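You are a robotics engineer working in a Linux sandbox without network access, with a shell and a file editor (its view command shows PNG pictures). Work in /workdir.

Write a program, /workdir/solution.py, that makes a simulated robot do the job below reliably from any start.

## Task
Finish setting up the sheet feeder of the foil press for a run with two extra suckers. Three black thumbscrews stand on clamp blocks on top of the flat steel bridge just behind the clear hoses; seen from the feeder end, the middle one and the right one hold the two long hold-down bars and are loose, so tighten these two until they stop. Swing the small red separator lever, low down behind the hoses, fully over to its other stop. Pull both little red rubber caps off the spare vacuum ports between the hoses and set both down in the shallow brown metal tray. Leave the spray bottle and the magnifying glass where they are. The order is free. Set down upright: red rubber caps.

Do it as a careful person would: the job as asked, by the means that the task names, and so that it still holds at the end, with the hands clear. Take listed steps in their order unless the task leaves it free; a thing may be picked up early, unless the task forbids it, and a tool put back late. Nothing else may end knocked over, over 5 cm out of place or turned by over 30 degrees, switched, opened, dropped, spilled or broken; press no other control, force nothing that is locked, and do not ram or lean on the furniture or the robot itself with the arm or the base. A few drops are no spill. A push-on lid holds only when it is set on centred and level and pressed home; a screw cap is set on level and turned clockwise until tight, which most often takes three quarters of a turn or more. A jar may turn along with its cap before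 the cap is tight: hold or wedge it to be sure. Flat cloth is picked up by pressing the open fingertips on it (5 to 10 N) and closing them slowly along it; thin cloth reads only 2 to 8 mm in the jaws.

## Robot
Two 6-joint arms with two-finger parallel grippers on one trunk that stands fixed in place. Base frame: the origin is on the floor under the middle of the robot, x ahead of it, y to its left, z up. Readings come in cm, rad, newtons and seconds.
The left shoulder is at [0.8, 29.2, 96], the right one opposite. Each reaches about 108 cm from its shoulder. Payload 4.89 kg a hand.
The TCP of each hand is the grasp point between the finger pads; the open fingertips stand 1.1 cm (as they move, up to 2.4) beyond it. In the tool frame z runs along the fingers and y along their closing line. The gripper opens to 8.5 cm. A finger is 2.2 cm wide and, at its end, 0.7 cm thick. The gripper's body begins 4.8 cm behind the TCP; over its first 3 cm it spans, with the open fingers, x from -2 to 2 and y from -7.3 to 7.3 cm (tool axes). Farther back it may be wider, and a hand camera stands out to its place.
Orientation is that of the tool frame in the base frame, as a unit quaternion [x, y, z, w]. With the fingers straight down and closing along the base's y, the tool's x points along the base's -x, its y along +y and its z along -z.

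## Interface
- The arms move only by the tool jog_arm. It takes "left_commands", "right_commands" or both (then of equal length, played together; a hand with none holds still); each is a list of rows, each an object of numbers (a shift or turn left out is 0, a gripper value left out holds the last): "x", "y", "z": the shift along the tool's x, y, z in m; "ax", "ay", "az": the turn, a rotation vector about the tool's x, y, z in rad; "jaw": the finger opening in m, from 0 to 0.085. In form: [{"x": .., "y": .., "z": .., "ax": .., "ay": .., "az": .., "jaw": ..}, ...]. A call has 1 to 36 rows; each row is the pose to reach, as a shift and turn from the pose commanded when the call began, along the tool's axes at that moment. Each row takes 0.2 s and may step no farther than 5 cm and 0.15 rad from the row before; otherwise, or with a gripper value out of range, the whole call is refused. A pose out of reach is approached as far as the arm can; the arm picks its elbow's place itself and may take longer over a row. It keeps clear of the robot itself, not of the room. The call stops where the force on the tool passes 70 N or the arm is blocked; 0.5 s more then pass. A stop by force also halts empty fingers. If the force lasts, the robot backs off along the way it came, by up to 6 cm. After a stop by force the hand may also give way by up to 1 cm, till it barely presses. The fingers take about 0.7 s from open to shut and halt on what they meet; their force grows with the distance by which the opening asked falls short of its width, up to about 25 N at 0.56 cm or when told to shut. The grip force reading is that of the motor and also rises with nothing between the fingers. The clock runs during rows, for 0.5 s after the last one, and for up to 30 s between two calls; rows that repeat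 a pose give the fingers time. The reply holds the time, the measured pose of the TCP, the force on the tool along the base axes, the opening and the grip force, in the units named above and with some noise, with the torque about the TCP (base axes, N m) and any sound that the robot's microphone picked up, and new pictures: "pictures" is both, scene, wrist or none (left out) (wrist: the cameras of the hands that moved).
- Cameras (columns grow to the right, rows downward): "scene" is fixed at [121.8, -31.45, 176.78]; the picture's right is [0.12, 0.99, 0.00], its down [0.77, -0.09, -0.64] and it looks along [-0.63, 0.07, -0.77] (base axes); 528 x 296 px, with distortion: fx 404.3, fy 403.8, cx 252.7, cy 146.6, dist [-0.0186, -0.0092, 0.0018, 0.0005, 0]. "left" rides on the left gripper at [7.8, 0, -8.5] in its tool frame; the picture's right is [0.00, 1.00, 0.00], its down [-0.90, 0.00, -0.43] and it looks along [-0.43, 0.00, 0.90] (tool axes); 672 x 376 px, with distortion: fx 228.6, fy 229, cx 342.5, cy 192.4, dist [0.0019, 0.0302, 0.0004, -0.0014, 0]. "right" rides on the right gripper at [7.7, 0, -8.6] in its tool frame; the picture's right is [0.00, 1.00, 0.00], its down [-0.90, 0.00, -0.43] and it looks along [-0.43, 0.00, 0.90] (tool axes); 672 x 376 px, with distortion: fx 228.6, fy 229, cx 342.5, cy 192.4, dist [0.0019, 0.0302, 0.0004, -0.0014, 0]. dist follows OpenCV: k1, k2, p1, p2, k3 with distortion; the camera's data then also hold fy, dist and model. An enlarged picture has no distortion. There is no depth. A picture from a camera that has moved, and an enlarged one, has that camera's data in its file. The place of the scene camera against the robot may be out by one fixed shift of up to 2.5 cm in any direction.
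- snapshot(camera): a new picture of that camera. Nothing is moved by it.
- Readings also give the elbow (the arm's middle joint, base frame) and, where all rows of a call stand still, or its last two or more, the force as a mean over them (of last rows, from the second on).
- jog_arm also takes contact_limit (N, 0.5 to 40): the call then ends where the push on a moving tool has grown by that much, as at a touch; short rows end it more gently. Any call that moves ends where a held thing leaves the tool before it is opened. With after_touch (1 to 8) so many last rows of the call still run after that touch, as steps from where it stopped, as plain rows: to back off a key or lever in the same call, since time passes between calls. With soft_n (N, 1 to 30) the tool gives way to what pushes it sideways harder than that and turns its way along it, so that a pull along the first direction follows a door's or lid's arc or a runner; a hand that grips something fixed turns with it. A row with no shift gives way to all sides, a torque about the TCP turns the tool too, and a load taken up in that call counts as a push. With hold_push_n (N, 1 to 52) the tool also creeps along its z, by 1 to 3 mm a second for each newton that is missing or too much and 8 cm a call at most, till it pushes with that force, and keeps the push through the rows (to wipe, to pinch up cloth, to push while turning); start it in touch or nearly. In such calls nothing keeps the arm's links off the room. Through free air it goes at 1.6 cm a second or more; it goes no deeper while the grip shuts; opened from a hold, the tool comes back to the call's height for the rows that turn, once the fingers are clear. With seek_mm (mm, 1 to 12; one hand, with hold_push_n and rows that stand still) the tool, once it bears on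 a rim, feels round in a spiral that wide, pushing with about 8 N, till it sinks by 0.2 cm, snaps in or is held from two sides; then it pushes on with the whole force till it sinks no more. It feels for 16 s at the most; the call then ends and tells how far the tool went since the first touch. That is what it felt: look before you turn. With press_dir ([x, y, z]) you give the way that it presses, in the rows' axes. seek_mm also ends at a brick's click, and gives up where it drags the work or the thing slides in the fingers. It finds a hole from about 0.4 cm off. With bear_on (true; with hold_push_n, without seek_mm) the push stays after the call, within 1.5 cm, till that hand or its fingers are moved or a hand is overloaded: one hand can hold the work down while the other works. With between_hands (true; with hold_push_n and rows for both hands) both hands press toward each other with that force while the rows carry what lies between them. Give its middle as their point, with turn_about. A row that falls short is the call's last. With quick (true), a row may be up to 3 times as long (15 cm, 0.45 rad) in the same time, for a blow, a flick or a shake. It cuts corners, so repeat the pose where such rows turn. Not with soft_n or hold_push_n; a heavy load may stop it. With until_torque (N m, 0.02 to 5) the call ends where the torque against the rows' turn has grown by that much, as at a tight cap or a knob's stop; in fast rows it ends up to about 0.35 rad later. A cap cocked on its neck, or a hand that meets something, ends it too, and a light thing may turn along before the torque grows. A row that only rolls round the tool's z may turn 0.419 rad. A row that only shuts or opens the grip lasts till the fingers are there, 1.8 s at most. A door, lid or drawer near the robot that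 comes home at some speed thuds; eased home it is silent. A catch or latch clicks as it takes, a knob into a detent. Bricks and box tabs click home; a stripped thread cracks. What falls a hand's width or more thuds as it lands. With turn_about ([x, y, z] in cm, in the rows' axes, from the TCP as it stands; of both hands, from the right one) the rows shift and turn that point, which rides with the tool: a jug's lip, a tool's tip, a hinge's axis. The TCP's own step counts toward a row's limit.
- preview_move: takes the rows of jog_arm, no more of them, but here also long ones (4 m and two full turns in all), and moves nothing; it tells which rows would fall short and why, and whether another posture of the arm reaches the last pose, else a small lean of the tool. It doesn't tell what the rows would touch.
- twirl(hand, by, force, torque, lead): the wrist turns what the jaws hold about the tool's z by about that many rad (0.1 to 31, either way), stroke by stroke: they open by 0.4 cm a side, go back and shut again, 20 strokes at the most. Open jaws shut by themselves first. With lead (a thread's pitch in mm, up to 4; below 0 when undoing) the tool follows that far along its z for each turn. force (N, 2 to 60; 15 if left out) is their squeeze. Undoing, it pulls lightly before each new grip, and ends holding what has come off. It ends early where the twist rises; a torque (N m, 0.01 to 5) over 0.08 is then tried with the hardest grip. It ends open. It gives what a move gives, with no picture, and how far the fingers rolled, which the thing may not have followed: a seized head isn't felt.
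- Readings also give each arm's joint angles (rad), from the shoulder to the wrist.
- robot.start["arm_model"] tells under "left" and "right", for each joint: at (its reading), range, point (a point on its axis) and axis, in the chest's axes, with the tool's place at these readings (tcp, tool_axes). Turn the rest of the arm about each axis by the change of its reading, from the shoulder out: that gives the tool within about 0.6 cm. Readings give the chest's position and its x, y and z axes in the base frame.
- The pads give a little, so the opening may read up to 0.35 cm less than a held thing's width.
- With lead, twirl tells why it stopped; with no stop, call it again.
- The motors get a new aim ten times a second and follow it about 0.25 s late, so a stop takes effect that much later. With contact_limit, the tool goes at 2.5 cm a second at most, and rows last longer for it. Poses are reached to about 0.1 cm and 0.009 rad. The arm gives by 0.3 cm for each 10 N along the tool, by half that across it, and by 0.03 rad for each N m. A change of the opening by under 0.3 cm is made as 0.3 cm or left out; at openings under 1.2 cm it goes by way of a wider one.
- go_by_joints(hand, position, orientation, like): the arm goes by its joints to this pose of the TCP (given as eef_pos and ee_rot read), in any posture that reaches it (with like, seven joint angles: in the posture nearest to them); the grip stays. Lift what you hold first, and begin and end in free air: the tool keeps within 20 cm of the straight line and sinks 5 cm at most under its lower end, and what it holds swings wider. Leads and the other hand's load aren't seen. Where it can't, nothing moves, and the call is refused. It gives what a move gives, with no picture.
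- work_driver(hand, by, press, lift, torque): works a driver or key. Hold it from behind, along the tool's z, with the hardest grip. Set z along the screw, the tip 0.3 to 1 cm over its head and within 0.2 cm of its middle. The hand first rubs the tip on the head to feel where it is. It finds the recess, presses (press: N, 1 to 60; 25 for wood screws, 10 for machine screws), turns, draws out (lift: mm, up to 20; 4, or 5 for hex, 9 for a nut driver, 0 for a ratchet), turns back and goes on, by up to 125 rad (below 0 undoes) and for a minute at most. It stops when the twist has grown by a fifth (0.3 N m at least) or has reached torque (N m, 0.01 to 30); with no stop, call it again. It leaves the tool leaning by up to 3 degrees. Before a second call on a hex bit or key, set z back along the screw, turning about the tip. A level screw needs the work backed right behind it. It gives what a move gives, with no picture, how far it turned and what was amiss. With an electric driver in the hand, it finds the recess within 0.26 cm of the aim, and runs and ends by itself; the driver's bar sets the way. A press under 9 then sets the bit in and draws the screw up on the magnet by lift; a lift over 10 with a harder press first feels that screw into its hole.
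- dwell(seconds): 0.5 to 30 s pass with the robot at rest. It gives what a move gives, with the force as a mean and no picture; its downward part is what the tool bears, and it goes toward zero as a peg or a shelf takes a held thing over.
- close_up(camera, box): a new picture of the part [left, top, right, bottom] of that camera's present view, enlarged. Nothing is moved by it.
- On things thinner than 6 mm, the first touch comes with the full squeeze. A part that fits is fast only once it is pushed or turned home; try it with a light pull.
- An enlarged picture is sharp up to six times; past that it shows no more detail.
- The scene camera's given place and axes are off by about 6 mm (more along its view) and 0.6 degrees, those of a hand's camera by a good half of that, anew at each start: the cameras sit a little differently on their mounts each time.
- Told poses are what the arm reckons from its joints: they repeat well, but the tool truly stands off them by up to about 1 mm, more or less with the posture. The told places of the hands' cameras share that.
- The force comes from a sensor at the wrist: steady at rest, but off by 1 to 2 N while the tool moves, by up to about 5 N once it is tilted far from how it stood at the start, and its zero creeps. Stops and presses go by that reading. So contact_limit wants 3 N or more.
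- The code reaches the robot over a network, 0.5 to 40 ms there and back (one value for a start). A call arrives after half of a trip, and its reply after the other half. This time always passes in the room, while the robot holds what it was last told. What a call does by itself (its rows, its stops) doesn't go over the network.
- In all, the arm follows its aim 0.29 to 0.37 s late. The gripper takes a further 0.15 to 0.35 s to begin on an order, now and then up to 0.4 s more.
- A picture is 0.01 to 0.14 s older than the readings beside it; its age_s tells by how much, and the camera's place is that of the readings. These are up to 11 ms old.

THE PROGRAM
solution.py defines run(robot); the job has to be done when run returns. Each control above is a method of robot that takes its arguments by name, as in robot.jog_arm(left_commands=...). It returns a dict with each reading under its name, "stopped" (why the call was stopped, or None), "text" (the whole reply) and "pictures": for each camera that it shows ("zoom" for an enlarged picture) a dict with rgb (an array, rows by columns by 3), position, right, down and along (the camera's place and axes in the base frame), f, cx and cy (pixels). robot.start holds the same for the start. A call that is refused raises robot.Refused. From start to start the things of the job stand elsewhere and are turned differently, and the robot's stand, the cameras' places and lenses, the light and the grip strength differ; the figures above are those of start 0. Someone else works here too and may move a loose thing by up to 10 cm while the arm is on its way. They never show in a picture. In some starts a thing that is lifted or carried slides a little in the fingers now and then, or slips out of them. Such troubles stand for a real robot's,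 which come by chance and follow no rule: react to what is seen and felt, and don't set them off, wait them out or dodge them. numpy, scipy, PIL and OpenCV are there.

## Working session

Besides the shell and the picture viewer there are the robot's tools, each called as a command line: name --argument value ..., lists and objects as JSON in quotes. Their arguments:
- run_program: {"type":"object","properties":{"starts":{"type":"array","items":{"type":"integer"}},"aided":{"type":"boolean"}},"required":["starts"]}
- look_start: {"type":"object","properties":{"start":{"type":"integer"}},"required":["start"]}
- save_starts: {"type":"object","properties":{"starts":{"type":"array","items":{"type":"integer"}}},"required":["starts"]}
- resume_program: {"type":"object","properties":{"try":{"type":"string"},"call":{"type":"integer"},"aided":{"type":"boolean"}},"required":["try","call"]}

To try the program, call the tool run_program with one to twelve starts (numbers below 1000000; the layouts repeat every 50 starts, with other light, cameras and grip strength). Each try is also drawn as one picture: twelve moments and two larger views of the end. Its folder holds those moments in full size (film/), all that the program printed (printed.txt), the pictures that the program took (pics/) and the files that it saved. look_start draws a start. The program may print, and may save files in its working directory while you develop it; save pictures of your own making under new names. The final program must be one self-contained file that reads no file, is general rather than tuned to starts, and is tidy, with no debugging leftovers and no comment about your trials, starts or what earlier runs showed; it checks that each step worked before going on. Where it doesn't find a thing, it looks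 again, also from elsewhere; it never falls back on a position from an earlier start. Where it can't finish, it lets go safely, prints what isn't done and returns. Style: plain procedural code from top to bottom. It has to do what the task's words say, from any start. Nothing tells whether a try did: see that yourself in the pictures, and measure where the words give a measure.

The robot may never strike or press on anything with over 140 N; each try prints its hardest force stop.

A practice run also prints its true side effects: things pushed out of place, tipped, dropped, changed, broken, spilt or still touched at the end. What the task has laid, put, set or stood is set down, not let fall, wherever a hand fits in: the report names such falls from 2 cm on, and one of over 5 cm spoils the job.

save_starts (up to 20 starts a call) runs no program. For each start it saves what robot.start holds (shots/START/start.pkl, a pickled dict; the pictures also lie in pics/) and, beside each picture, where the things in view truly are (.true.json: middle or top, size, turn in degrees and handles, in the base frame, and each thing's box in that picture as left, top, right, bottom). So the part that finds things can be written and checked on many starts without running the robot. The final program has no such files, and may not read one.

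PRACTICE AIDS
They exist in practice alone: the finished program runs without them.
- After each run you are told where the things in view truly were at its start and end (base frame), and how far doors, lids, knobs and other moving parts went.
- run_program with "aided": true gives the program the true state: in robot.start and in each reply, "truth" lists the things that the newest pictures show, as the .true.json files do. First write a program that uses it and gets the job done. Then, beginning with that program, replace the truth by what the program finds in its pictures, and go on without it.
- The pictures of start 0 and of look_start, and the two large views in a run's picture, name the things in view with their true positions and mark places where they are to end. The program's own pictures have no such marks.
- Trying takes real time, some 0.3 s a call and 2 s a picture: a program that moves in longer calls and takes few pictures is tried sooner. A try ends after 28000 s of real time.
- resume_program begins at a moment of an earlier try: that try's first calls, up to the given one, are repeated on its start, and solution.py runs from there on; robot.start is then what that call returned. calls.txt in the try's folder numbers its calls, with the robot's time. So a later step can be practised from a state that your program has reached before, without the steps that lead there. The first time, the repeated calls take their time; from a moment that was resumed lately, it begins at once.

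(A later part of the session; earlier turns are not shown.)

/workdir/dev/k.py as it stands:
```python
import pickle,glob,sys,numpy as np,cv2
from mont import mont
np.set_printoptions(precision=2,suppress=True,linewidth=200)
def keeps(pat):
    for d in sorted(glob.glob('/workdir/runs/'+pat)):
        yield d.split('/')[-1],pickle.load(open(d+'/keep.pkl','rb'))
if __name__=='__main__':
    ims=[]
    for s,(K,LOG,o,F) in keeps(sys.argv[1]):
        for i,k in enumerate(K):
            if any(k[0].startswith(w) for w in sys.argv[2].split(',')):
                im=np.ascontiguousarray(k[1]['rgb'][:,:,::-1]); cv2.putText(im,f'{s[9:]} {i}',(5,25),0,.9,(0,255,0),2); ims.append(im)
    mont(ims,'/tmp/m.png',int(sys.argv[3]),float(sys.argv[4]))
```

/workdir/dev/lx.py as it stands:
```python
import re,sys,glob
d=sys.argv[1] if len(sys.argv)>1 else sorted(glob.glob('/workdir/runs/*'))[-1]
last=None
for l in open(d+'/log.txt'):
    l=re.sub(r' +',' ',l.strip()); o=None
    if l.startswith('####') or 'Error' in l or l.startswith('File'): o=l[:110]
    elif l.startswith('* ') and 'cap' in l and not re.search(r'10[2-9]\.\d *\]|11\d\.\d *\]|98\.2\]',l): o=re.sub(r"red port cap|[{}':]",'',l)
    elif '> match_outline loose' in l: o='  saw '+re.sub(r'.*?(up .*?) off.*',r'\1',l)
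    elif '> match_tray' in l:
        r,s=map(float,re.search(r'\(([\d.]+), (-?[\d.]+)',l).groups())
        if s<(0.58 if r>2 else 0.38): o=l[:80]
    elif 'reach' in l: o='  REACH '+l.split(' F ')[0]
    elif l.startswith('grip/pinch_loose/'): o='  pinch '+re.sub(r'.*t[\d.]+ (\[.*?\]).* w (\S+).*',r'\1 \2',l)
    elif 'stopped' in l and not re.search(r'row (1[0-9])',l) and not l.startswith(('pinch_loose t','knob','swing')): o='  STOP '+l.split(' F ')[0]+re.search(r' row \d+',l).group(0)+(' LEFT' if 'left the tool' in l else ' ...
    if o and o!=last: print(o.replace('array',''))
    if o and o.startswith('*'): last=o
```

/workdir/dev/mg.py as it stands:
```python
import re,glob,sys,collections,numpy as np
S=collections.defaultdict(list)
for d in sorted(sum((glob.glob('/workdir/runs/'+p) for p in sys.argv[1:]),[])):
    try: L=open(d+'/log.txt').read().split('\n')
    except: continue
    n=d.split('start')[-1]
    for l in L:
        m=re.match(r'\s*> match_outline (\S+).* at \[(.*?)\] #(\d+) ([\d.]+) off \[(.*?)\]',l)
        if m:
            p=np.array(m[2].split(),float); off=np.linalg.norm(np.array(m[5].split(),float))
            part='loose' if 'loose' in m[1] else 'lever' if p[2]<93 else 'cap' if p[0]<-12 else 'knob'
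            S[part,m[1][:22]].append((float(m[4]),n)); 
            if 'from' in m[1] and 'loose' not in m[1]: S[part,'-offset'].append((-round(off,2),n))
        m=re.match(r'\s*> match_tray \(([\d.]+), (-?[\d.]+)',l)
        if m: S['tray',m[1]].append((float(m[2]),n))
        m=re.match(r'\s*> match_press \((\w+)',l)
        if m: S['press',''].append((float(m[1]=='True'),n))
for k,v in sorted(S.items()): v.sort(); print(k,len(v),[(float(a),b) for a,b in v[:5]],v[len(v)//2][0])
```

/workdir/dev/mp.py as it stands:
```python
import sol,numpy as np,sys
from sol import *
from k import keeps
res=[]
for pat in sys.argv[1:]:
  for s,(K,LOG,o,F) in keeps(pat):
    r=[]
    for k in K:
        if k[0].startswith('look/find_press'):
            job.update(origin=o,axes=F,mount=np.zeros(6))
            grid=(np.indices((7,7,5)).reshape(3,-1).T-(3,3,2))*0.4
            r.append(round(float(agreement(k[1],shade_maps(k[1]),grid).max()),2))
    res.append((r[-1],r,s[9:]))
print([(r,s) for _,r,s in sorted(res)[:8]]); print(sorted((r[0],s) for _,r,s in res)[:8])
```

```bash
cd /workdir/dev; python mg.py '034*' | cut -c1-170; for d in ../runs/034*; do python lx.py $d | grep -v "saw up 0.[78]" | sed "s|^|${d##*start} |"; done | head -20; python mp.py '034*' | cut -c1-200; cp sol.py ../solution.py; cp sol.py sol_v6.py; cd ..; python -m pyflakes solution.py 2>&1 | head -3; grep -n "open(\|pickle\|truth\|import" solution.py; grep -n "#" solution.py | grep -v -- "-----"
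```

```text
('cap', '-offset') 24 [(-0.12, '5329'), (-0.11, '4219'), (-0.11, '5002'), (-0.11, '5222'), (-0.11, '5460')] -0.08
('cap', 'sight/measure_parts') 36 [(0.59, '5002'), (0.61, '5438'), (0.61, '5513'), (0.63, '5002'), (0.63, '5057')] 0.68
('cap', 'sight/sight_from/pull_') 24 [(0.68, '5002'), (0.68, '5513'), (0.7, '5329'), (0.7, '5438'), (0.71, '4219')] 0.72
('knob', '-offset') 29 [(-0.53, '5438'), (-0.13, '5002'), (-0.13, '5057'), (-0.13, '5329'), (-0.11, '5438')] -0.08
('knob', 'sight/measure_parts') 72 [(0.55, '5460'), (0.59, '5513'), (0.6, '4219'), (0.62, '5057'), (0.63, '5002')] 0.72
('knob', 'sight/sight_from/tight') 29 [(0.26, '5438'), (0.28, '5057'), (0.29, '5002'), (0.29, '5275'), (0.29, '5383')] 0.46
('lever', '-offset') 24 [(-0.18, '5114'), (-0.15, '5166'), (-0.12, '5057'), (-0.12, '5222'), (-0.09, '5275')] -0.05
('lever', 'sight/measure_parts') 36 [(0.7, '4219'), (0.7, '5002'), (0.71, '5329'), (0.71, '5513'), (0.72, '5002')] 0.73
('lever', 'sight/sight_from/swing') 24 [(0.65, '5460'), (0.68, '5114'), (0.69, '5057'), (0.69, '5438'), (0.7, '4219')] 0.72
('loose', 'loose_caps/survey_tray') 36 [(0.76, '4219'), (0.76, '5002'), (0.76, '5002'), (0.76, '5057'), (0.76, '5114')] 0.77
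('press', '') 24 [(1.0, '4219'), (1.0, '4219'), (1.0, '5002'), (1.0, '5002'), (1.0, '5057')] 1.0
('tray', '1.0') 24 [(0.36, '5513'), (0.37, '5438'), (0.39, '4219'), (0.41, '5222'), (0.42, '5275')] 0.58
('tray', '15.0') 36 [(0.68, '5002'), (0.7, '5057'), (0.7, '5114'), (0.7, '5166'), (0.7, '5222')] 0.72
5002   REACH rise t2.1 [ 47.19 4.05 136.27]
5002   STOP put_in_tray t180.7 [-28.94 -21.61 102.05] row 20
5222   REACH rise t2.1 [ 46.97 5.63 135.4 ]
5438 > match_tray (1.0, 0.37, 0, ([-30.6, -21.2, 99.4])) 0.0s
5460   STOP put_in_tray t166.6 [-28.88 -21.79 102.08] row 20
5513   STOP put_in_tray t170.2 [-28.85 -21.83 102.07] row 20
5513 > match_tray (1.0, 0.36, 0, ([-30.4, -21.2, 99.4])) 0.0s
[([0.71, 0.82], '5329'), ([0.68, 0.84], '5222'), ([0.7, 0.85], '5002'), ([0.71, 0.85], '5057'), ([0.73, 0.85], '4219'), ([0.76, 0.85], '5275'), ([0.8, 0.85], '5460'), ([0.86, 0.85], '5438')]
[(0.68, '5222'), (0.7, '5002'), (0.7, '5383'), (0.71, '5057'), (0.71, '5329'), (0.72, '5114'), (0.73, '4219'), (0.73, '5166')]
python3.13: No module named pyflakes
6:import cv2
7:import numpy as np
8:from scipy import ndimage
9:from scipy.optimize import least_squares
10:from scipy.spatial.transform import Rotation
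12:# How the press is built. Where it stands, and each part's exact place, is measured in the pictures.
20:# Level patches by which the press is recognised: x range, y range, height, shade, weight.
30:# What lies over the pile of card, seen from the side as circles: x, z, radius.
33:# The way to each cap between the hoses and past the grey cable: yaw about its port, and how far to keep left.
43:# The hand seen from the side, as boxes in the tool frame: lowest x and z, highest x and z.
```

run_program --starts '[40,41,42,43,44,45,46,47,48,49]'

```text
start 40: the program ran to its end; ended at 230 s after 136 calls; force stops 0; side effects: none; picture: runs/035_start40/film.png
truly, at the start (base frame, cm): near left bar thumbscrew middle [55.6, 71.1, 96.8], turned to 60.0 degrees (shut 0.0, open 120.0); red separator lever middle [57.6, 56.9, 92.6], turned to 0.0 degrees (shut 0.0, open 40.0); near right bar thumbscrew middle [63.0, 63.7, 96.9], turned to 60.0 degrees (shut 0.0, open 120.0); right red port cap middle [48.6, 56.1, 98.2], turned -46.0 degrees; shallow parts tray top [56.6, 26.9, 99.4], turned -45.0 degrees; left red port cap middle [43.6, 61.1, 98.2], turned -46.0 degrees; spray bottle middle [55.8, 8.5, 101.5], turned -44.0 degrees; magnifying glass middle [88.0, -11.7, 88.9], turned -142.0 degrees; spray bottle trigger middle [53.2, 11.1, 110.5], turned to -0.0 degrees (shut 0.0, open 20.0); middle sucker hose middle [48.0, 59.0, 102.2]; right sucker hose middle [55.4, 51.4, 101.6]; left sucker hose middle [41.1, 66.0, 101.2]; shallow parts tray middle [56.6, 26.9, 99.7], turned -45.0 degrees; main vacuum hose middle [66.0, 45.6, 101.3]; sucker carriage middle [48.5, 57.9, 90.2], slid to -0.0 (shut 0.0, open 5.0); sucker bar middle [49.2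, 56.6, 89.8], slid to -0.02 (shut 0.0, open 0.8)
truly, at the end (base frame, cm): near left bar thumbscrew middle [55.6, 71.1, 96.8], turned to -0.0 degrees (shut 0.0, open 120.0); red separator lever middle [58.3, 57.6, 92.2], turned to 40.0 degrees (shut 0.0, open 40.0); near right bar thumbscrew middle [63.0, 63.7, 96.9], turned to -0.0 degrees (shut 0.0, open 120.0); right red port cap middle [58.6, 27.4, 100.2], turned -134.0 degrees; shallow parts tray top [56.6, 26.9, 99.4], turned -45.0 degrees; left red port cap middle [54.8, 27.7, 100.3], turned -154.0 degrees; spray bottle middle [55.8, 8.5, 101.5], turned -44.0 degrees; magnifying glass middle [88.0, -11.7, 88.9], turned -142.0 degrees; spray bottle trigger middle [53.2, 11.1, 110.5], turned to -0.0 degrees (shut 0.0, open 20.0); shallow parts tray middle [56.6, 26.9, 99.7], turned -45.0 degrees; main vacuum hose middle [66.0, 45.6, 101.3]; right sucker hose middle [55.4, 51.4, 101.6]; middle sucker hose middle [48.0, 59.0, 102.2]; air blast knob middle [76.2, 36.9, 94.2], turned to 0.0 degrees (shut -120.0, open 120.0); left sucker hose middle [41.1, 66.0, 101.2]; sucker bar middle [49.2, 56.6, 89.8], slid to -0.02 (shut 0.0, open 0.8)
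truly, parts that move: near left bar thumbscrew turns from 0 (shut) to 120 (open) degrees: 60 at the start, -0 to 60 on the way, -0 at the end; red separator lever turns from 0 (shut) to 40 (open) degrees: 0 at the start, 0 to 40 on the way, 40 at the end; near right bar thumbscrew turns from 0 (shut) to 120 (open) degrees: 60 at the start, -0 to 60.3 on the way, -0 at the end; spray bottle trigger turns from 0 (shut) to 20 (open) degrees: -0 at the start, -0 to -0 on the way, -0 at the end; sucker carriage slides from 0 (shut) to 50 (open) mm: -0 at the start, -0 to -0 on the way, -0 at the end; sucker bar slides from 0 (shut) to 8 (open) mm: -0.2 at the start, -0.2 to -0.2 on the way, -0.2 at the end; pile table slides from 0 (shut) to -100 (open) mm: -0 at the start, -0 to -0 on the way, -0 at the end; middle strap thumbscrew turns from 0 (shut) to 120 (open) degrees: 0 at the start, 0 to 0 on the way, 0 at the end
All done.

start 41: the program ran to its end; ended at 223 s after 136 calls; force stops 0; side effects: none; picture: runs/035_start41/film.png
truly, at the start (base frame, cm): near left bar thumbscrew middle [55.6, 71.1, 96.8], turned to 60.0 degrees (shut 0.0, open 120.0); red separator lever middle [57.6, 56.9, 92.6], turned to 0.0 degrees (shut 0.0, open 40.0); near right bar thumbscrew middle [63.0, 63.7, 96.9], turned to 60.0 degrees (shut 0.0, open 120.0); right red port cap middle [48.6, 56.1, 98.2], turned -46.0 degrees; shallow parts tray top [56.6, 26.9, 99.4], turned -45.0 degrees; spray bottle middle [55.5, 6.0, 101.5], turned 72.0 degrees; magnifying glass middle [67.9, -5.6, 88.9], turned -40.0 degrees; spray bottle trigger middle [54.4, 2.5, 110.5], turned to -0.0 degrees (shut 0.0, open 20.0); middle sucker hose middle [48.0, 59.0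, 102.2]; shallow parts tray middle [56.6, 26.9, 99.7], turned -45.0 degrees; left sucker hose middle [41.1, 66.0, 101.2]; right sucker hose middle [55.4, 51.4, 101.6]; grey sensor cable middle [40.0, 75.2, 99.1]; main vacuum hose middle [66.0, 45.6, 101.3]; sucker carriage middle [48.5, 57.9, 90.2], slid to -0.0 (shut 0.0, open 5.0); sucker bar middle [49.2, 56.6, 89.8], slid to -0.02 (shut 0.0, open 0.8)
truly, at the end (base frame, cm): near left bar thumbscrew middle [55.6, 71.1, 96.8], turned to -0.0 degrees (shut 0.0, open 120.0); red separator lever middle [58.3, 57.6, 92.2], turned to 40.0 degrees (shut 0.0, open 40.0); near right bar thumbscrew middle [63.0, 63.7, 96.9], turned to -0.0 degrees (shut 0.0, open 120.0); right red port cap middle [58.5, 27.1, 100.2], turned -135.0 degrees; shallow parts tray top [56.6, 26.9, 99.4], turned -45.0 degrees; left red port cap middle [54.6, 27.5, 100.3], turned -153.0 degrees; spray bottle middle [55.5, 6.0, 101.5], turned 72.0 degrees; magnifying glass middle [67.9, -5.6, 88.9], turned -40.0 degrees; shallow parts tray middle [56.6, 26.9, 99.7], turned -45.0 degrees; main vacuum hose middle [66.0, 45.6, 101.3]; right sucker hose middle [55.4, 51.4, 101.6]; spray bottle trigger middle [54.4, 2.5, 110.5], turned to -0.0 degrees (shut 0.0, open 20.0); middle sucker hose middle [48.0, 59.0, 102.2]; air blast knob middle [76.2, 36.9, 94.2], turned to 0.0 degrees (shut -120.0, open 120.0); sheet gap knob middle [74.4, 51.5, 97.3], turned to 0.0 degrees (shut 0.0, open 180.0); left sucker hose middle [41.1, 66.0, 101.2]
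truly, parts that move: near left bar thumbscrew turns from 0 (shut) to 120 (open) degrees: 60 at the start, -0 to 60 on the way, -0 at the end; red separator lever turns from 0 (shut) to 40 (open) degrees: 0 at the start, 0 to 40 on the way, 40 at the end; near right bar thumbscrew turns from 0 (shut) to 120 (open) degrees: 60 at the start, -0 to 60 on the way, -0 at the end; spray bottle trigger turns from 0 (shut) to 20 (open) degrees: -0 at the start, -0 to -0 on the way, -0 at the end; sucker carriage slides from 0 (shut) to 50 (open) mm: -0 at the start, -0 to -0 on the way, -0 at the end; sucker bar slides from 0 (shut) to 8 (open) mm: -0.2 at the start, -0.2 to -0.2 on the way, -0.2 at the end; pile table slides from 0 (shut) to -100 (open) mm: -0 at the start, -0 to -0 on the way, -0 at the end; middle strap thumbscrew turns from 0 (shut) to 120 (open) degrees: 0 at the start, 0 to 0 on the way, 0 at the end
All done.

start 42: the program ran to its end; ended at 230 s after 144 calls; force stops 0; side effects: none; picture: runs/035_start42/film.png
truly, at the start (base frame, cm): near left bar thumbscrew middle [62.6, 71.1, 96.8], turned to 60.0 degrees (shut 0.0, open 120.0); red separator lever middle [64.7, 57.0, 92.6], turned to 0.0 degrees (shut 0.0, open 40.0); near right bar thumbscrew middle [70.1, 63.7, 96.9], turned to 60.0 degrees (shut 0.0, open 120.0); right red port cap middle [55.7, 56.1, 98.2], turned -46.0 degrees; shallow parts tray top [63.6, 26.9, 99.4], turned -45.0 degrees; left red port cap middle [50.7, 61.1, 98.2], turned -46.0 degrees; spray bottle middle [58.4, 10.8, 101.5], turned 81.0 degrees; magnifying glass middle [84.4, -16.5, 88.9], turned 142.0 degrees; spray bottle trigger middle [57.8, 7.2, 110.5], turned to -0.0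 degrees (shut 0.0, open 20.0); middle sucker hose middle [55.1, 59.0, 102.2]; left sucker hose middle [48.2, 66.0, 101.2]; right sucker hose middle [62.5, 51.4, 101.6]; sucker carriage middle [55.6, 57.9, 90.2], slid to -0.0 (shut 0.0, open 5.0); shallow parts tray middle [63.6, 26.9, 99.7], turned -45.0 degrees; blank cream card middle [51.9, 53.4, 87.0], its own corners [[33.9, 56.4, 87.0], [54.9, 35.4, 87.0], [69.8, 50.3, 87.0], [48.8, 71.3, 87.0]], 100% lying open; sucker bar middle [56.3, 56.7, 89.8], slid to -0.02 (shut 0.0, open 0.8)
truly, at the end (base frame, cm): near left bar thumbscrew middle [62.6, 71.1, 96.8], turned to 0.0 degrees (shut 0.0, open 120.0); red separator lever middle [65.3, 57.6, 92.2], turned to 40.0 degrees (shut 0.0, open 40.0); near right bar thumbscrew middle [70.1, 63.7, 96.9], turned to -0.0 degrees (shut 0.0, open 120.0); right red port cap middle [65.7, 27.6, 100.2], turned -133.0 degrees; shallow parts tray top [63.6, 26.9, 99.4], turned -45.0 degrees; left red port cap middle [56.6, 53.6, 87.6], turned -36.0 degrees; spray bottle middle [58.4, 10.8, 101.5], turned 81.0 degrees; magnifying glass middle [84.4, -16.5, 88.9], turned 142.0 degrees; middle sucker hose middle [55.1, 59.0, 102.2]; left sucker hose middle [48.2, 66.0, 101.2]; right sucker hose middle [62.5, 51.4, 101.6]; grey sensor cable middle [47.2, 75.1, 99.1]; main vacuum hose middle [73.1, 45.6, 101.3]; sucker carriage middle [55.6, 57.9, 90.2], slid to -0.0 (shut 0.0, open 5.0); sucker bar middle [56.3, 56.7, 89.8], slid to -0.02 (shut 0.0, open 0.8); blank cream card middle [51.9, 53.4, 87.0], its own corners [[33.9, 56.4, 87.0], [54.9, 35.4, 87.0], [69.8, 50.3, 87.0], [48.8, 71.3, 87.0]], 100% lying open
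truly, parts that move: near left bar thumbscrew turns from 0 (shut) to 120 (open) degrees: 60 at the start, -0 to 60 on the way, 0 at the end; red separator lever turns from 0 (shut) to 40 (open) degrees: 0 at the start, 0 to 40 on the way, 40 at the end; near right bar thumbscrew turns from 0 (shut) to 120 (open) degrees: 60 at the start, -0 to 60.4 on the way, -0 at the end; spray bottle trigger turns from 0 (shut) to 20 (open) degrees: -0 at the start, -0 to -0 on the way, -0 at the end; sucker carriage slides from 0 (shut) to 50 (open) mm: -0 at the start, -0 to -0 on the way, -0 at the end; sucker bar slides from 0 (shut) to 8 (open) mm: -0.2 at the start, -0.2 to -0.2 on the way, -0.2 at the end; pile table slides from 0 (shut) to -100 (open) mm: -0 at the start, -0 to -0 on the way, -0 at the end; middle strap thumbscrew turns from 0 (shut) to 120 (open) degrees: 0 at the start, 0 to 0 on the way, 0 at the end
Not done: stand both caps in the tray

start 43: the program ran to its end; ended at 236 s after 137 calls; force stops 0; side effects: none; picture: runs/035_start43/film.png
truly, at the start (base frame, cm): near left bar thumbscrew middle [89.6, 6.0, 96.8], turned to 60.0 degrees (shut 0.0, open 120.0); red separator lever middle [81.0, -5.5, 92.6], turned to 0.0 degrees (shut 0.0, open 40.0); near right bar thumbscrew middle [89.6, -4.5, 96.9], turned to 60.0 degrees (shut 0.0, open 120.0); right red port cap middle [74.0, 0.3, 98.2], turned -91.0 degrees; shallow parts tray top [59.0, -26.0, 99.4], turned -90.0 degrees; left red port cap middle [74.0, 7.4, 98.2], turned -91.0 degrees; spray bottle middle [43.3, -32.6, 101.5], turned 94.0 degrees; magnifying glass middle [43.9, -59.6, 88.9], turned -84.0 degrees; spray bottle trigger middle [43.6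, -36.3, 110.5], turned to -0.0 degrees (shut 0.0, open 20.0); shallow parts tray middle [59.0, -26.0, 99.7], turned -90.0 degrees; left sucker hose middle [75.7, 12.6, 101.2]; middle sucker hose middle [75.7, 2.7, 102.2]
truly, at the end (base frame, cm): near left bar thumbscrew middle [89.6, 6.0, 96.8], turned to 0.0 degrees (shut 0.0, open 120.0); near right bar thumbscrew middle [89.6, -4.5, 96.9], turned to 0.0 degrees (shut 0.0, open 120.0); right red port cap middle [60.8, -27.0, 100.2], turned 180.0 degrees; shallow parts tray top [59.0, -26.0, 99.4], turned -90.0 degrees; left red port cap middle [58.4, -23.9, 100.3], turned 158.0 degrees; spray bottle middle [43.3, -32.6, 101.5], turned 94.0 degrees; magnifying glass middle [43.9, -59.6, 88.9], turned -84.0 degrees; shallow parts tray middle [59.0, -26.0, 99.7], turned -90.0 degrees; spray bottle trigger middle [43.6, -36.3, 110.5], turned to -0.0 degrees (shut 0.0, open 20.0); main vacuum hose middle [78.9, -19.4, 101.3]; right sucker hose middle [75.6, -7.9, 101.6]; middle sucker hose middle [75.7, 2.7, 102.2]; air blast knob middle [80.0, -32.8, 94.2], turned to 0.0 degrees (shut -120.0, open 120.0); left sucker hose middle [75.7, 12.6, 101.2]; sucker bar middle [74.8, 0.3, 89.8], slid to -0.02 (shut 0.0, open 0.8); ruler middle [68.0, -40.0, 88.1], turned -1.0 degrees
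truly, parts that move: near left bar thumbscrew turns from 0 (shut) to 120 (open) degrees: 60 at the start, -0 to 60.3 on the way, 0 at the end; red separator lever turns from 0 (shut) to 40 (open) degrees: 0 at the start, 0 to 40 on the way, 40 at the end; near right bar thumbscrew turns from 0 (shut) to 120 (open) degrees: 60 at the start, -0 to 61.2 on the way, 0 at the end; spray bottle trigger turns from 0 (shut) to 20 (open) degrees: -0 at the start, -0 to -0 on the way, -0 at the end; sucker carriage slides from 0 (shut) to 50 (open) mm: -0 at the start, -0 to -0 on the way, -0 at the end; sucker bar slides from 0 (shut) to 8 (open) mm: -0.2 at the start, -0.2 to -0.2 on the way, -0.2 at the end; pile table slides from 0 (shut) to -100 (open) mm: -0 at the start, -0 to -0 on the way, -0 at the end; middle strap thumbscrew turns from 0 (shut) to 120 (open) degrees: 0 at the start, 0 to 0 on the way, 0 at the end
All done.

start 44: the program ran to its end; ended at 237 s after 139 calls; force stops 0; side effects: none; picture: runs/035_start44/film.png
truly, at the start (base frame, cm): near left bar thumbscrew middle [55.6, 71.1, 96.8], turned to 60.0 degrees (shut 0.0, open 120.0); red separator lever middle [57.6, 56.9, 92.6], turned to 0.0 degrees (shut 0.0, open 40.0); near right bar thumbscrew middle [63.0, 63.7, 96.9], turned to 60.0 degrees (shut 0.0, open 120.0); right red port cap middle [48.6, 56.1, 98.2], turned -46.0 degrees; shallow parts tray top [56.6, 26.9, 99.4], turned -45.0 degrees; left red port cap middle [43.6, 61.1, 98.2], turned -46.0 degrees; spray bottle middle [50.9, 10.9, 101.5], turned -42.0 degrees; magnifying glass middle [67.9, -5.7, 88.9], turned -40.0 degrees; spray bottle trigger middle [48.1, 13.4, 110.5], turned to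 -0.0 degrees (shut 0.0, open 20.0); blue suction knob middle [35.5, 87.9, 107.2], turned to 0.0 degrees (shut -120.0, open 120.0); grey sensor cable middle [40.1, 75.2, 99.1]; shallow parts tray middle [56.6, 26.9, 99.7], turned -45.0 degrees; left sucker hose middle [41.1, 66.0, 101.2]; spare clamp thumbscrew middle [47.0, 79.8, 96.9], turned to 0.0 degrees (shut 0.0, open 120.0); spare bridge clamp middle [47.6, 79.7, 94.2], slid to 0.0 (shut 0.0, open 2.0); middle sucker hose middle [48.0, 59.0, 102.2]
truly, at the end (base frame, cm): near left bar thumbscrew middle [55.6, 71.1, 96.8], turned to -0.0 degrees (shut 0.0, open 120.0); red separator lever middle [58.3, 57.6, 92.2], turned to 40.0 degrees (shut 0.0, open 40.0); near right bar thumbscrew middle [63.0, 63.7, 96.9], turned to -0.0 degrees (shut 0.0, open 120.0); right red port cap middle [58.4, 27.2, 100.2], turned -135.0 degrees; shallow parts tray top [56.6, 26.9, 99.4], turned -45.0 degrees; left red port cap middle [54.4, 27.6, 100.3], turned -142.0 degrees; spray bottle middle [50.9, 10.9, 101.5], turned -42.0 degrees; magnifying glass middle [67.9, -5.7, 88.9], turned -40.0 degrees; spray bottle trigger middle [48.1, 13.4, 110.5], turned to -0.0 degrees (shut 0.0, open 20.0); shallow parts tray middle [56.6, 26.9, 99.7], turned -45.0 degrees; main vacuum hose middle [66.0, 45.6, 101.3]; right sucker hose middle [55.5, 51.4, 101.6]; middle sucker hose middle [48.0, 59.0, 102.2]; air blast knob middle [76.3, 36.9, 94.2], turned to 0.0 degrees (shut -120.0, open 120.0); sheet gap knob middle [74.4, 51.5, 97.3], turned to 0.0 degrees (shut 0.0, open 180.0); left sucker hose middle [41.1, 66.0, 101.2]
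truly, parts that move: near left bar thumbscrew turns from 0 (shut) to 120 (open) degrees: 60 at the start, -0 to 60 on the way, -0 at the end; red separator lever turns from 0 (shut) to 40 (open) degrees: 0 at the start, 0 to 40 on the way, 40 at the end; near right bar thumbscrew turns from 0 (shut) to 120 (open) degrees: 60 at the start, -0 to 60.2 on the way, -0 at the end; spray bottle trigger turns from 0 (shut) to 20 (open) degrees: -0 at the start, -0 to -0 on the way, -0 at the end; blue suction knob turns from -120 (shut) to 120 (open) degrees: 0 at the start, 0 to 0 on the way, 0 at the end; spare clamp thumbscrew turns from 0 (shut) to 120 (open) degrees: 0 at the start, 0 to 0 on the way, 0 at the end; spare bridge clamp slides from 0 (shut) to 20 (open) mm: 0 at the start, 0 to 0 on the way, 0 at the end; sucker carriage slides from 0 (shut) to 50 (open) mm: -0 at the start, -0 to -0 on the way, -0 at the end
All done.

start 45: the program ran to its end; ended at 232 s after 133 calls; force stops 0; side effects: none; picture: runs/035_start45/film.png
truly, at the start (base frame, cm): near left bar thumbscrew middle [89.6, 1.0, 96.8], turned to 60.0 degrees (shut 0.0, open 120.0); red separator lever middle [81.0, -10.5, 92.6], turned to 0.0 degrees (shut 0.0, open 40.0); near right bar thumbscrew middle [89.6, -9.5, 96.9], turned to 60.0 degrees (shut 0.0, open 120.0); right red port cap middle [74.0, -4.8, 98.2], turned -91.0 degrees; shallow parts tray top [59.0, -31.0, 99.4], turned -90.0 degrees; left red port cap middle [74.0, 2.4, 98.2], turned -91.0 degrees; spray bottle middle [43.2, -37.9, 101.5], turned 94.0 degrees; magnifying glass middle [44.0, -62.0, 88.9], turned -85.0 degrees; spray bottle trigger middle [43.4, -41.5, 110.5], turned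 to -0.0 degrees (shut 0.0, open 20.0); shallow parts tray middle [59.0, -31.0, 99.7], turned -90.0 degrees; left sucker hose middle [75.7, 7.6, 101.2]; grey sensor cable middle [81.5, 14.8, 99.1]; middle sucker hose middle [75.7, -2.3, 102.2]; blue suction knob middle [87.3, 27.0, 107.2], turned to 0.0 degrees (shut -120.0, open 120.0); main vacuum hose middle [78.9, -24.5, 101.3]; blank cream card middle [69.4, -4.0, 87.0], its own corners [[58.9, 10.9, 87.0], [58.9, -18.8, 87.0], [79.9, -18.8, 87.0], [79.9, 10.9, 87.0]], 100% lying open
truly, at the end (base frame, cm): near left bar thumbscrew middle [89.6, 1.0, 96.8], turned to 0.0 degrees (shut 0.0, open 120.0); red separator lever middle [81.9, -10.5, 92.2], turned to 40.0 degrees (shut 0.0, open 40.0); near right bar thumbscrew middle [89.6, -9.5, 96.9], turned to 0.0 degrees (shut 0.0, open 120.0); right red port cap middle [60.3, -32.5, 100.2], turned 179.0 degrees; shallow parts tray top [59.0, -31.0, 99.4], turned -90.0 degrees; left red port cap middle [58.3, -29.4, 100.2], turned 168.0 degrees; spray bottle middle [43.2, -37.9, 101.5], turned 94.0 degrees; magnifying glass middle [44.0, -62.0, 88.9], turned -85.0 degrees; shallow parts tray middle [59.0, -31.0, 99.7], turned -90.0 degrees; spray bottle trigger middle [43.4, -41.5, 110.5], turned to -0.0 degrees (shut 0.0, open 20.0); main vacuum hose middle [78.9, -24.5, 101.3]; right sucker hose middle [75.6, -12.9, 101.6]; middle sucker hose middle [75.7, -2.3, 102.2]; air blast knob middle [80.0, -37.9, 94.2], turned to 0.0 degrees (shut -120.0, open 120.0); sheet gap knob middle [89.0, -26.2, 97.3], turned to 0.0 degrees (shut 0.0, open 180.0); ruler middle [68.0, -45.0, 88.1], turned -1.0 degrees
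truly, parts that move: near left bar thumbscrew turns from 0 (shut) to 120 (open) degrees: 60 at the start, -0 to 60.1 on the way, 0 at the end; red separator lever turns from 0 (shut) to 40 (open) degrees: 0 at the start, 0 to 40 on the way, 40 at the end; near right bar thumbscrew turns from 0 (shut) to 120 (open) degrees: 60 at the start, -0 to 60.3 on the way, 0 at the end; spray bottle trigger turns from 0 (shut) to 20 (open) degrees: -0 at the start, -0 to -0 on the way, -0 at the end; blue suction knob turns from -120 (shut) to 120 (open) degrees: 0 at the start, 0 to 0 on the way, 0 at the end; sucker carriage slides from 0 (shut) to 50 (open) mm: -0 at the start, -0 to -0 on the way, -0 at the end; sucker bar slides from 0 (shut) to 8 (open) mm: -0.2 at the start, -0.2 to -0.2 on the way, -0.2 at the end; middle strap thumbscrew turns from 0 (shut) to 120 (open) degrees: 0 at the start, 0 to 0 on the way, 0 at the end
All done.

start 46: the program ran to its end; ended at 222 s after 133 calls; force stops 0; side effects: none; picture: runs/035_start46/film.png
truly, at the start (base frame, cm): near left bar thumbscrew middle [55.6, 71.1, 96.8], turned to 60.0 degrees (shut 0.0, open 120.0); red separator lever middle [57.6, 56.9, 92.6], turned to 0.0 degrees (shut 0.0, open 40.0); near right bar thumbscrew middle [63.0, 63.7, 96.9], turned to 60.0 degrees (shut 0.0, open 120.0); right red port cap middle [48.6, 56.1, 98.2], turned -46.0 degrees; shallow parts tray top [56.6, 26.9, 99.4], turned -45.0 degrees; spray bottle middle [50.0, 10.4, 101.5], turned -76.0 degrees; magnifying glass middle [65.1, -4.4, 88.9], turned 144.0 degrees; spray bottle trigger middle [49.1, 14.0, 110.5], turned to -0.0 degrees (shut 0.0, open 20.0); middle sucker hose middle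 [48.0, 59.0, 102.2]; right sucker hose middle [55.5, 51.4, 101.6]; left sucker hose middle [41.1, 66.0, 101.2]; main vacuum hose middle [66.0, 45.6, 101.3]; sucker carriage middle [48.5, 57.9, 90.2], slid to -0.0 (shut 0.0, open 5.0); sucker bar middle [49.2, 56.6, 89.8], slid to -0.02 (shut 0.0, open 0.8); grey sensor cable middle [40.1, 75.2, 99.1]; blank cream card middle [44.8, 53.3, 87.0], its own corners [[26.9, 56.4, 87.0], [47.9, 35.4, 87.0], [62.7, 50.3, 87.0], [41.7, 71.3, 87.0]], 100% lying open
truly, at the end (base frame, cm): near left bar thumbscrew middle [55.6, 71.1, 96.8], turned to -0.0 degrees (shut 0.0, open 120.0); red separator lever middle [58.3, 57.6, 92.2], turned to 40.0 degrees (shut 0.0, open 40.0); near right bar thumbscrew middle [63.0, 63.7, 96.9], turned to 0.0 degrees (shut 0.0, open 120.0); right red port cap middle [58.5, 27.3, 100.2], turned -135.0 degrees; shallow parts tray top [56.6, 26.9, 99.4], turned -45.0 degrees; left red port cap middle [54.4, 27.7, 100.3], turned -151.0 degrees; spray bottle middle [50.0, 10.4, 101.5], turned -76.0 degrees; magnifying glass middle [65.1, -4.4, 88.9], turned 144.0 degrees; spray bottle trigger middle [49.1, 14.0, 110.5], turned to -0.0 degrees (shut 0.0, open 20.0); shallow parts tray middle [56.6, 26.9, 99.7], turned -45.0 degrees; main vacuum hose middle [66.0, 45.6, 101.3]; right sucker hose middle [55.5, 51.4, 101.6]; middle sucker hose middle [48.0, 59.0, 102.2]; air blast knob middle [76.3, 36.9, 94.2], turned to 0.0 degrees (shut -120.0, open 120.0); sheet gap knob middle [74.4, 51.5, 97.3], turned to 0.0 degrees (shut 0.0, open 180.0); left sucker hose middle [41.1, 66.0, 101.2]
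truly, parts that move: near left bar thumbscrew turns from 0 (shut) to 120 (open) degrees: 60 at the start, -0 to 60 on the way, -0 at the end; red separator lever turns from 0 (shut) to 40 (open) degrees: 0 at the start, 0 to 40 on the way, 40 at the end; near right bar thumbscrew turns from 0 (shut) to 120 (open) degrees: 60 at the start, -0 to 60.2 on the way, 0 at the end; spray bottle trigger turns from 0 (shut) to 20 (open) degrees: -0 at the start, -0 to -0 on the way, -0 at the end; sucker carriage slides from 0 (shut) to 50 (open) mm: -0 at the start, -0 to -0 on the way, -0 at the end; sucker bar slides from 0 (shut) to 8 (open) mm: -0.2 at the start, -0.2 to -0.2 on the way, -0.2 at the end; pile table slides from 0 (shut) to -100 (open) mm: -0 at the start, -0 to -0 on the way, -0 at the end; middle strap thumbscrew turns from 0 (shut) to 120 (open) degrees: 0 at the start, 0 to 0 on the way, 0 at the end
All done.

start 47: the program ran to its end; ended at 233 s after 133 calls; force stops 0; side effects: none; picture: runs/035_start47/film.png
truly, at the start (base frame, cm): near left bar thumbscrew middle [55.6, 71.1, 96.8], turned to 60.0 degrees (shut 0.0, open 120.0); red separator lever middle [57.6, 56.9, 92.6], turned to 0.0 degrees (shut 0.0, open 40.0); near right bar thumbscrew middle [63.0, 63.7, 96.9], turned to 60.0 degrees (shut 0.0, open 120.0); right red port cap middle [48.6, 56.1, 98.2], turned -46.0 degrees; shallow parts tray top [56.6, 26.9, 99.4], turned -45.0 degrees; left red port cap middle [43.6, 61.1, 98.2], turned -46.0 degrees; spray bottle middle [55.5, 5.9, 101.5], turned 84.0 degrees; magnifying glass middle [67.9, -5.7, 88.9], turned -40.0 degrees; middle sucker hose middle [48.0, 59.0, 102.2]; right sucker hose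 middle [55.5, 51.4, 101.6]; left sucker hose middle [41.1, 66.0, 101.2]; spray bottle trigger middle [55.1, 2.3, 110.5], turned to -0.0 degrees (shut 0.0, open 20.0); main vacuum hose middle [66.0, 45.6, 101.3]; sucker carriage middle [48.5, 57.9, 90.2], slid to -0.0 (shut 0.0, open 5.0); sucker bar middle [49.2, 56.6, 89.8], slid to -0.02 (shut 0.0, open 0.8); grey sensor cable middle [40.1, 75.2, 99.1]
truly, at the end (base frame, cm): near left bar thumbscrew middle [55.6, 71.1, 96.8], turned to -0.0 degrees (shut 0.0, open 120.0); red separator lever middle [58.3, 57.6, 92.2], turned to 40.0 degrees (shut 0.0, open 40.0); near right bar thumbscrew middle [63.0, 63.7, 96.9], turned to -0.0 degrees (shut 0.0, open 120.0); right red port cap middle [58.3, 27.3, 100.2], turned -134.0 degrees; shallow parts tray top [56.6, 26.9, 99.4], turned -45.0 degrees; left red port cap middle [54.4, 27.7, 100.3], turned -129.0 degrees; spray bottle middle [55.5, 5.9, 101.5], turned 84.0 degrees; magnifying glass middle [67.9, -5.7, 88.9], turned -40.0 degrees; shallow parts tray middle [56.6, 26.9, 99.7], turned -45.0 degrees; main vacuum hose middle [66.0, 45.6, 101.3]; right sucker hose middle [55.5, 51.4, 101.6]; spray bottle trigger middle [55.1, 2.3, 110.5], turned to -0.0 degrees (shut 0.0, open 20.0); middle sucker hose middle [48.0, 59.0, 102.2]; air blast knob middle [76.3, 36.9, 94.2], turned to 0.0 degrees (shut -120.0, open 120.0); sheet gap knob middle [74.4, 51.5, 97.3], turned to 0.0 degrees (shut 0.0, open 180.0); left sucker hose middle [41.1, 66.0, 101.2]
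truly, parts that move: near left bar thumbscrew turns from 0 (shut) to 120 (open) degrees: 60 at the start, -0 to 60 on the way, -0 at the end; red separator lever turns from 0 (shut) to 40 (open) degrees: 0 at the start, 0 to 40 on the way, 40 at the end; near right bar thumbscrew turns from 0 (shut) to 120 (open) degrees: 60 at the start, -0 to 60.1 on the way, -0 at the end; spray bottle trigger turns from 0 (shut) to 20 (open) degrees: -0 at the start, -0 to -0 on the way, -0 at the end; sucker carriage slides from 0 (shut) to 50 (open) mm: -0 at the start, -0 to -0 on the way, -0 at the end; sucker bar slides from 0 (shut) to 8 (open) mm: -0.2 at the start, -0.2 to -0.2 on the way, -0.2 at the end; pile table slides from 0 (shut) to -100 (open) mm: -0 at the start, -0 to -0 on the way, -0 at the end; middle strap thumbscrew turns from 0 (shut) to 120 (open) degrees: 0 at the start, 0 to 0 on the way, 0 at the end
All done.

start 48: the program ran to its end; ended at 220 s after 133 calls; force stops 0; side effects: none; picture: runs/035_start48/film.png
truly, at the start (base frame, cm): near left bar thumbscrew middle [59.1, 74.7, 96.8], turned to 60.0 degrees (shut 0.0, open 120.0); red separator lever middle [61.2, 60.5, 92.6], turned to 0.0 degrees (shut 0.0, open 40.0); near right bar thumbscrew middle [66.6, 67.2, 96.9], turned to 60.0 degrees (shut 0.0, open 120.0); right red port cap middle [52.2, 59.6, 98.2], turned -46.0 degrees; shallow parts tray top [60.1, 30.4, 99.4], turned -45.0 degrees; left red port cap middle [47.1, 64.6, 98.2], turned -46.0 degrees; spray bottle middle [62.1, 9.2, 101.5], turned -135.0 degrees; magnifying glass middle [71.4, -2.1, 88.9], turned -40.0 degrees; spray bottle trigger middle [64.7, 11.8, 110.5], turned to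 -0.0 degrees (shut 0.0, open 20.0); middle sucker hose middle [51.6, 62.5, 102.2]; right sucker hose middle [59.0, 54.9, 101.6]; left sucker hose middle [44.6, 69.5, 101.2]; main vacuum hose middle [69.6, 49.1, 101.3]; shallow parts tray middle [60.1, 30.4, 99.7], turned -45.0 degrees; sucker carriage middle [52.1, 61.4, 90.2], slid to -0.0 (shut 0.0, open 5.0); sucker bar middle [52.7, 60.2, 89.8], slid to -0.02 (shut 0.0, open 0.8)
truly, at the end (base frame, cm): near left bar thumbscrew middle [59.1, 74.7, 96.8], turned to -0.0 degrees (shut 0.0, open 120.0); red separator lever middle [61.8, 61.1, 92.2], turned to 40.0 degrees (shut 0.0, open 40.0); near right bar thumbscrew middle [66.6, 67.2, 96.9], turned to -0.0 degrees (shut 0.0, open 120.0); right red port cap middle [62.2, 31.0, 100.2], turned -135.0 degrees; shallow parts tray top [60.1, 30.4, 99.4], turned -45.0 degrees; left red port cap middle [58.3, 31.0, 100.2], turned -154.0 degrees; spray bottle middle [62.1, 9.2, 101.5], turned -135.0 degrees; magnifying glass middle [71.4, -2.1, 88.9], turned -40.0 degrees; shallow parts tray middle [60.1, 30.4, 99.7], turned -45.0 degrees; main vacuum hose middle [69.6, 49.1, 101.3]; spray bottle trigger middle [64.7, 11.8, 110.5], turned to -0.0 degrees (shut 0.0, open 20.0); right sucker hose middle [59.0, 54.9, 101.6]; middle sucker hose middle [51.6, 62.5, 102.2]; air blast knob middle [79.8, 40.4, 94.2], turned to 0.0 degrees (shut -120.0, open 120.0); sheet gap knob middle [77.9, 55.0, 97.3], turned to 0.0 degrees (shut 0.0, open 180.0); left sucker hose middle [44.6, 69.5, 101.2]
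truly, parts that move: near left bar thumbscrew turns from 0 (shut) to 120 (open) degrees: 60 at the start, -0 to 60 on the way, -0 at the end; red separator lever turns from 0 (shut) to 40 (open) degrees: 0 at the start, 0 to 40 on the way, 40 at the end; near right bar thumbscrew turns from 0 (shut) to 120 (open) degrees: 60 at the start, -0 to 60 on the way, -0 at the end; spray bottle trigger turns from 0 (shut) to 20 (open) degrees: -0 at the start, -0 to -0 on the way, -0 at the end; sucker carriage slides from 0 (shut) to 50 (open) mm: -0 at the start, -0 to -0 on the way, -0 at the end; sucker bar slides from 0 (shut) to 8 (open) mm: -0.2 at the start, -0.2 to -0.2 on the way, -0.2 at the end; pile table slides from 0 (shut) to -100 (open) mm: -0 at the start, -0 to -0 on the way, -0 at the end; middle strap thumbscrew turns from 0 (shut) to 120 (open) degrees: 0 at the start, 0 to 0 on the way, 0 at the end
All done.

start 49: the program ran to its end; ended at 231 s after 133 calls; force stops 0; side effects: none; picture: runs/035_start49/film.png
truly, at the start (base frame, cm): near left bar thumbscrew middle [55.6, 71.1, 96.8], turned to 60.0 degrees (shut 0.0, open 120.0); red separator lever middle [57.6, 56.9, 92.6], turned to 0.0 degrees (shut 0.0, open 40.0); near right bar thumbscrew middle [63.0, 63.7, 96.9], turned to 60.0 degrees (shut 0.0, open 120.0); right red port cap middle [48.6, 56.1, 98.2], turned -46.0 degrees; shallow parts tray top [56.6, 26.9, 99.4], turned -45.0 degrees; left red port cap middle [43.6, 61.1, 98.2], turned -46.0 degrees; spray bottle middle [51.9, 13.0, 101.5], turned -60.0 degrees; magnifying glass middle [69.0, -4.8, 88.9], turned 138.0 degrees; spray bottle trigger middle [50.1, 16.1, 110.5], turned to -0.0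 degrees (shut 0.0, open 20.0); blue suction knob middle [35.5, 88.0, 107.2], turned to 0.0 degrees (shut -120.0, open 120.0); shallow parts tray middle [56.6, 26.9, 99.7], turned -45.0 degrees; grey sensor cable middle [40.0, 75.2, 99.1]; left sucker hose middle [41.1, 66.0, 101.2]; spare clamp thumbscrew middle [46.9, 79.8, 96.9], turned to 0.0 degrees (shut 0.0, open 120.0)
truly, at the end (base frame, cm): near left bar thumbscrew middle [55.6, 71.1, 96.8], turned to -0.0 degrees (shut 0.0, open 120.0); red separator lever middle [58.3, 57.6, 92.2], turned to 40.0 degrees (shut 0.0, open 40.0); near right bar thumbscrew middle [63.0, 63.7, 96.9], turned to -0.0 degrees (shut 0.0, open 120.0); right red port cap middle [58.7, 27.4, 100.2], turned -134.0 degrees; shallow parts tray top [56.6, 26.9, 99.4], turned -45.0 degrees; left red port cap middle [54.7, 27.6, 100.3], turned -152.0 degrees; spray bottle middle [51.9, 13.0, 101.5], turned -60.0 degrees; magnifying glass middle [69.0, -4.8, 88.9], turned 138.0 degrees; spray bottle trigger middle [50.1, 16.1, 110.5], turned to -0.0 degrees (shut 0.0, open 20.0); shallow parts tray middle [56.6, 26.9, 99.7], turned -45.0 degrees; main vacuum hose middle [66.0, 45.6, 101.3]; right sucker hose middle [55.4, 51.4, 101.6]; middle sucker hose middle [48.0, 59.0, 102.2]; air blast knob middle [76.2, 36.9, 94.2], turned to 0.0 degrees (shut -120.0, open 120.0); sheet gap knob middle [74.4, 51.5, 97.3], turned to 0.0 degrees (shut 0.0, open 180.0); left sucker hose middle [41.1, 66.0, 101.2]
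truly, parts that move: near left bar thumbscrew turns from 0 (shut) to 120 (open) degrees: 60 at the start, -0 to 60 on the way, -0 at the end; red separator lever turns from 0 (shut) to 40 (open) degrees: 0 at the start, 0 to 40 on the way, 40 at the end; near right bar thumbscrew turns from 0 (shut) to 120 (open) degrees: 60 at the start, -0 to 60 on the way, -0 at the end; spray bottle trigger turns from 0 (shut) to 20 (open) degrees: -0 at the start, -0 to -0 on the way, -0 at the end; blue suction knob turns from -120 (shut) to 120 (open) degrees: 0 at the start, 0 to 0 on the way, 0 at the end; spare clamp thumbscrew turns from 0 (shut) to 120 (open) degrees: 0 at the start, 0 to 0 on the way, 0 at the end; sucker carriage slides from 0 (shut) to 50 (open) mm: -0 at the start, -0 to -0 on the way, -0 at the end; sucker bar slides from 0 (shut) to 8 (open) mm: -0.2 at the start, -0.2 to -0.2 on the way, -0.2 at the end
All done.
```

```bash
cd /workdir/runs/035_start42; sed -n 112,144p calls.txt | cut -c1-160 | tr '\n' ';'; echo; cat printed.txt; ls pics | tail -24 | grep png | tr '\n' ' '; cd /workdir/dev; cat sol.py hook.py > ../solution.py
```

```text
112 183.6 s jog_arm;113 185.3 s jog_arm;114 186.6 s jog_arm;115 187.4 s jog_arm;116 187.5 s close_up;117 188.7 s jog_arm;118 191.2 s jog_arm;119 192.2 s jog_arm;120 193.7 s jog_arm;121 196.2 s jog_arm;122 197.6 s jog_arm;123 199.5 s jog_arm;124 200.9 s jog_arm;125 202.6 s jog_arm;126 203.8 s jog_arm;127 205.5 s jog_arm;128 208.3 s jog_arm;129 209.2 s jog_arm;130 210.5 s close_up;131 212.5 s jog_arm;132 213.4 s jog_arm;133 213.5 s close_up;134 215.4 s jog_arm;135 216.3 s jog_arm;136 216.4 s close_up;137 218.7 s jog_arm;138 219.6 s jog_arm;139 219.7 s close_up;140 223.7 s jog_arm;141 226.6 s jog_arm;142 227.4 s jog_arm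;143 227.5 s close_up;144 229.8 s jog_arm;
Not done: stand both caps in the tray
141_left.png 142_zoom.png 157_left.png 158_zoom.png 160_left.png 162_zoom.png 164_left.png 165_zoom.png 167_left.png 168_zoom.png 172_left.png 173_zoom.png 
```

run_program --starts '[42]'

```text
start 42: the program ran to its end; ended at 229 s after 136 calls; force stops 0; side effects: none; picture: runs/036_start42/film.png
truly, at the start (base frame, cm): near left bar thumbscrew middle [62.6, 71.1, 96.8], turned to 60.0 degrees (shut 0.0, open 120.0); red separator lever middle [64.7, 57.0, 92.6], turned to 0.0 degrees (shut 0.0, open 40.0); near right bar thumbscrew middle [70.1, 63.7, 96.9], turned to 60.0 degrees (shut 0.0, open 120.0); right red port cap middle [55.7, 56.1, 98.2], turned -46.0 degrees; shallow parts tray top [63.6, 26.9, 99.4], turned -45.0 degrees; left red port cap middle [50.7, 61.1, 98.2], turned -46.0 degrees; spray bottle middle [58.4, 10.8, 101.5], turned 81.0 degrees; magnifying glass middle [84.4, -16.5, 88.9], turned 142.0 degrees; spray bottle trigger middle [57.8, 7.2, 110.5], turned to -0.0 degrees (shut 0.0, open 20.0); middle sucker hose middle [55.1, 59.0, 102.2]; left sucker hose middle [48.2, 66.0, 101.2]; right sucker hose middle [62.5, 51.4, 101.6]; sucker carriage middle [55.6, 57.9, 90.2], slid to -0.0 (shut 0.0, open 5.0); shallow parts tray middle [63.6, 26.9, 99.7], turned -45.0 degrees; blank cream card middle [51.9, 53.4, 87.0], its own corners [[33.9, 56.4, 87.0], [54.9, 35.4, 87.0], [69.8, 50.3, 87.0], [48.8, 71.3, 87.0]], 100% lying open; sucker bar middle [56.3, 56.7, 89.8], slid to -0.02 (shut 0.0, open 0.8)
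truly, at the end (base frame, cm): near left bar thumbscrew middle [62.6, 71.1, 96.8], turned to 0.1 degrees (shut 0.0, open 120.0); red separator lever middle [65.3, 57.6, 92.2], turned to 40.0 degrees (shut 0.0, open 40.0); near right bar thumbscrew middle [70.1, 63.7, 96.9], turned to -0.0 degrees (shut 0.0, open 120.0); right red port cap middle [65.6, 27.5, 100.2], turned -137.0 degrees; shallow parts tray top [63.6, 26.9, 99.4], turned -45.0 degrees; left red port cap middle [61.8, 27.8, 100.3], turned -154.0 degrees; spray bottle middle [58.4, 10.8, 101.5], turned 81.0 degrees; magnifying glass middle [84.4, -16.5, 88.9], turned 142.0 degrees; shallow parts tray middle [63.6, 26.9, 99.7], turned -45.0 degrees; main vacuum hose middle [73.1, 45.6, 101.3]; right sucker hose middle [62.5, 51.4, 101.6]; spray bottle trigger middle [57.8, 7.2, 110.5], turned to -0.0 degrees (shut 0.0, open 20.0); middle sucker hose middle [55.1, 59.0, 102.2]; air blast knob middle [83.3, 36.9, 94.2], turned to 0.0 degrees (shut -120.0, open 120.0); left sucker hose middle [48.2, 66.0, 101.2]; sucker bar middle [56.3, 56.7, 89.8], slid to -0.02 (shut 0.0, open 0.8)
truly, parts that move: near left bar thumbscrew turns from 0 (shut) to 120 (open) degrees: 60 at the start, -0 to 60 on the way, 0.1 at the end; red separator lever turns from 0 (shut) to 40 (open) degrees: 0 at the start, 0 to 40 on the way, 40 at the end; near right bar thumbscrew turns from 0 (shut) to 120 (open) degrees: 60 at the start, -0 to 60.3 on the way, -0 at the end; spray bottle trigger turns from 0 (shut) to 20 (open) degrees: -0 at the start, -0 to -0 on the way, -0 at the end; sucker carriage slides from 0 (shut) to 50 (open) mm: -0 at the start, -0 to -0 on the way, -0 at the end; sucker bar slides from 0 (shut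) to 8 (open) mm: -0.2 at the start, -0.2 to -0.2 on the way, -0.2 at the end; pile table slides from 0 (shut) to -100 (open) mm: -0 at the start, -0 to -0 on the way, -0 at the end; middle strap thumbscrew turns from 0 (shut) to 120 (open) degrees: 0 at the start, 0 to 0 on the way, 0 at the end
All done.
```

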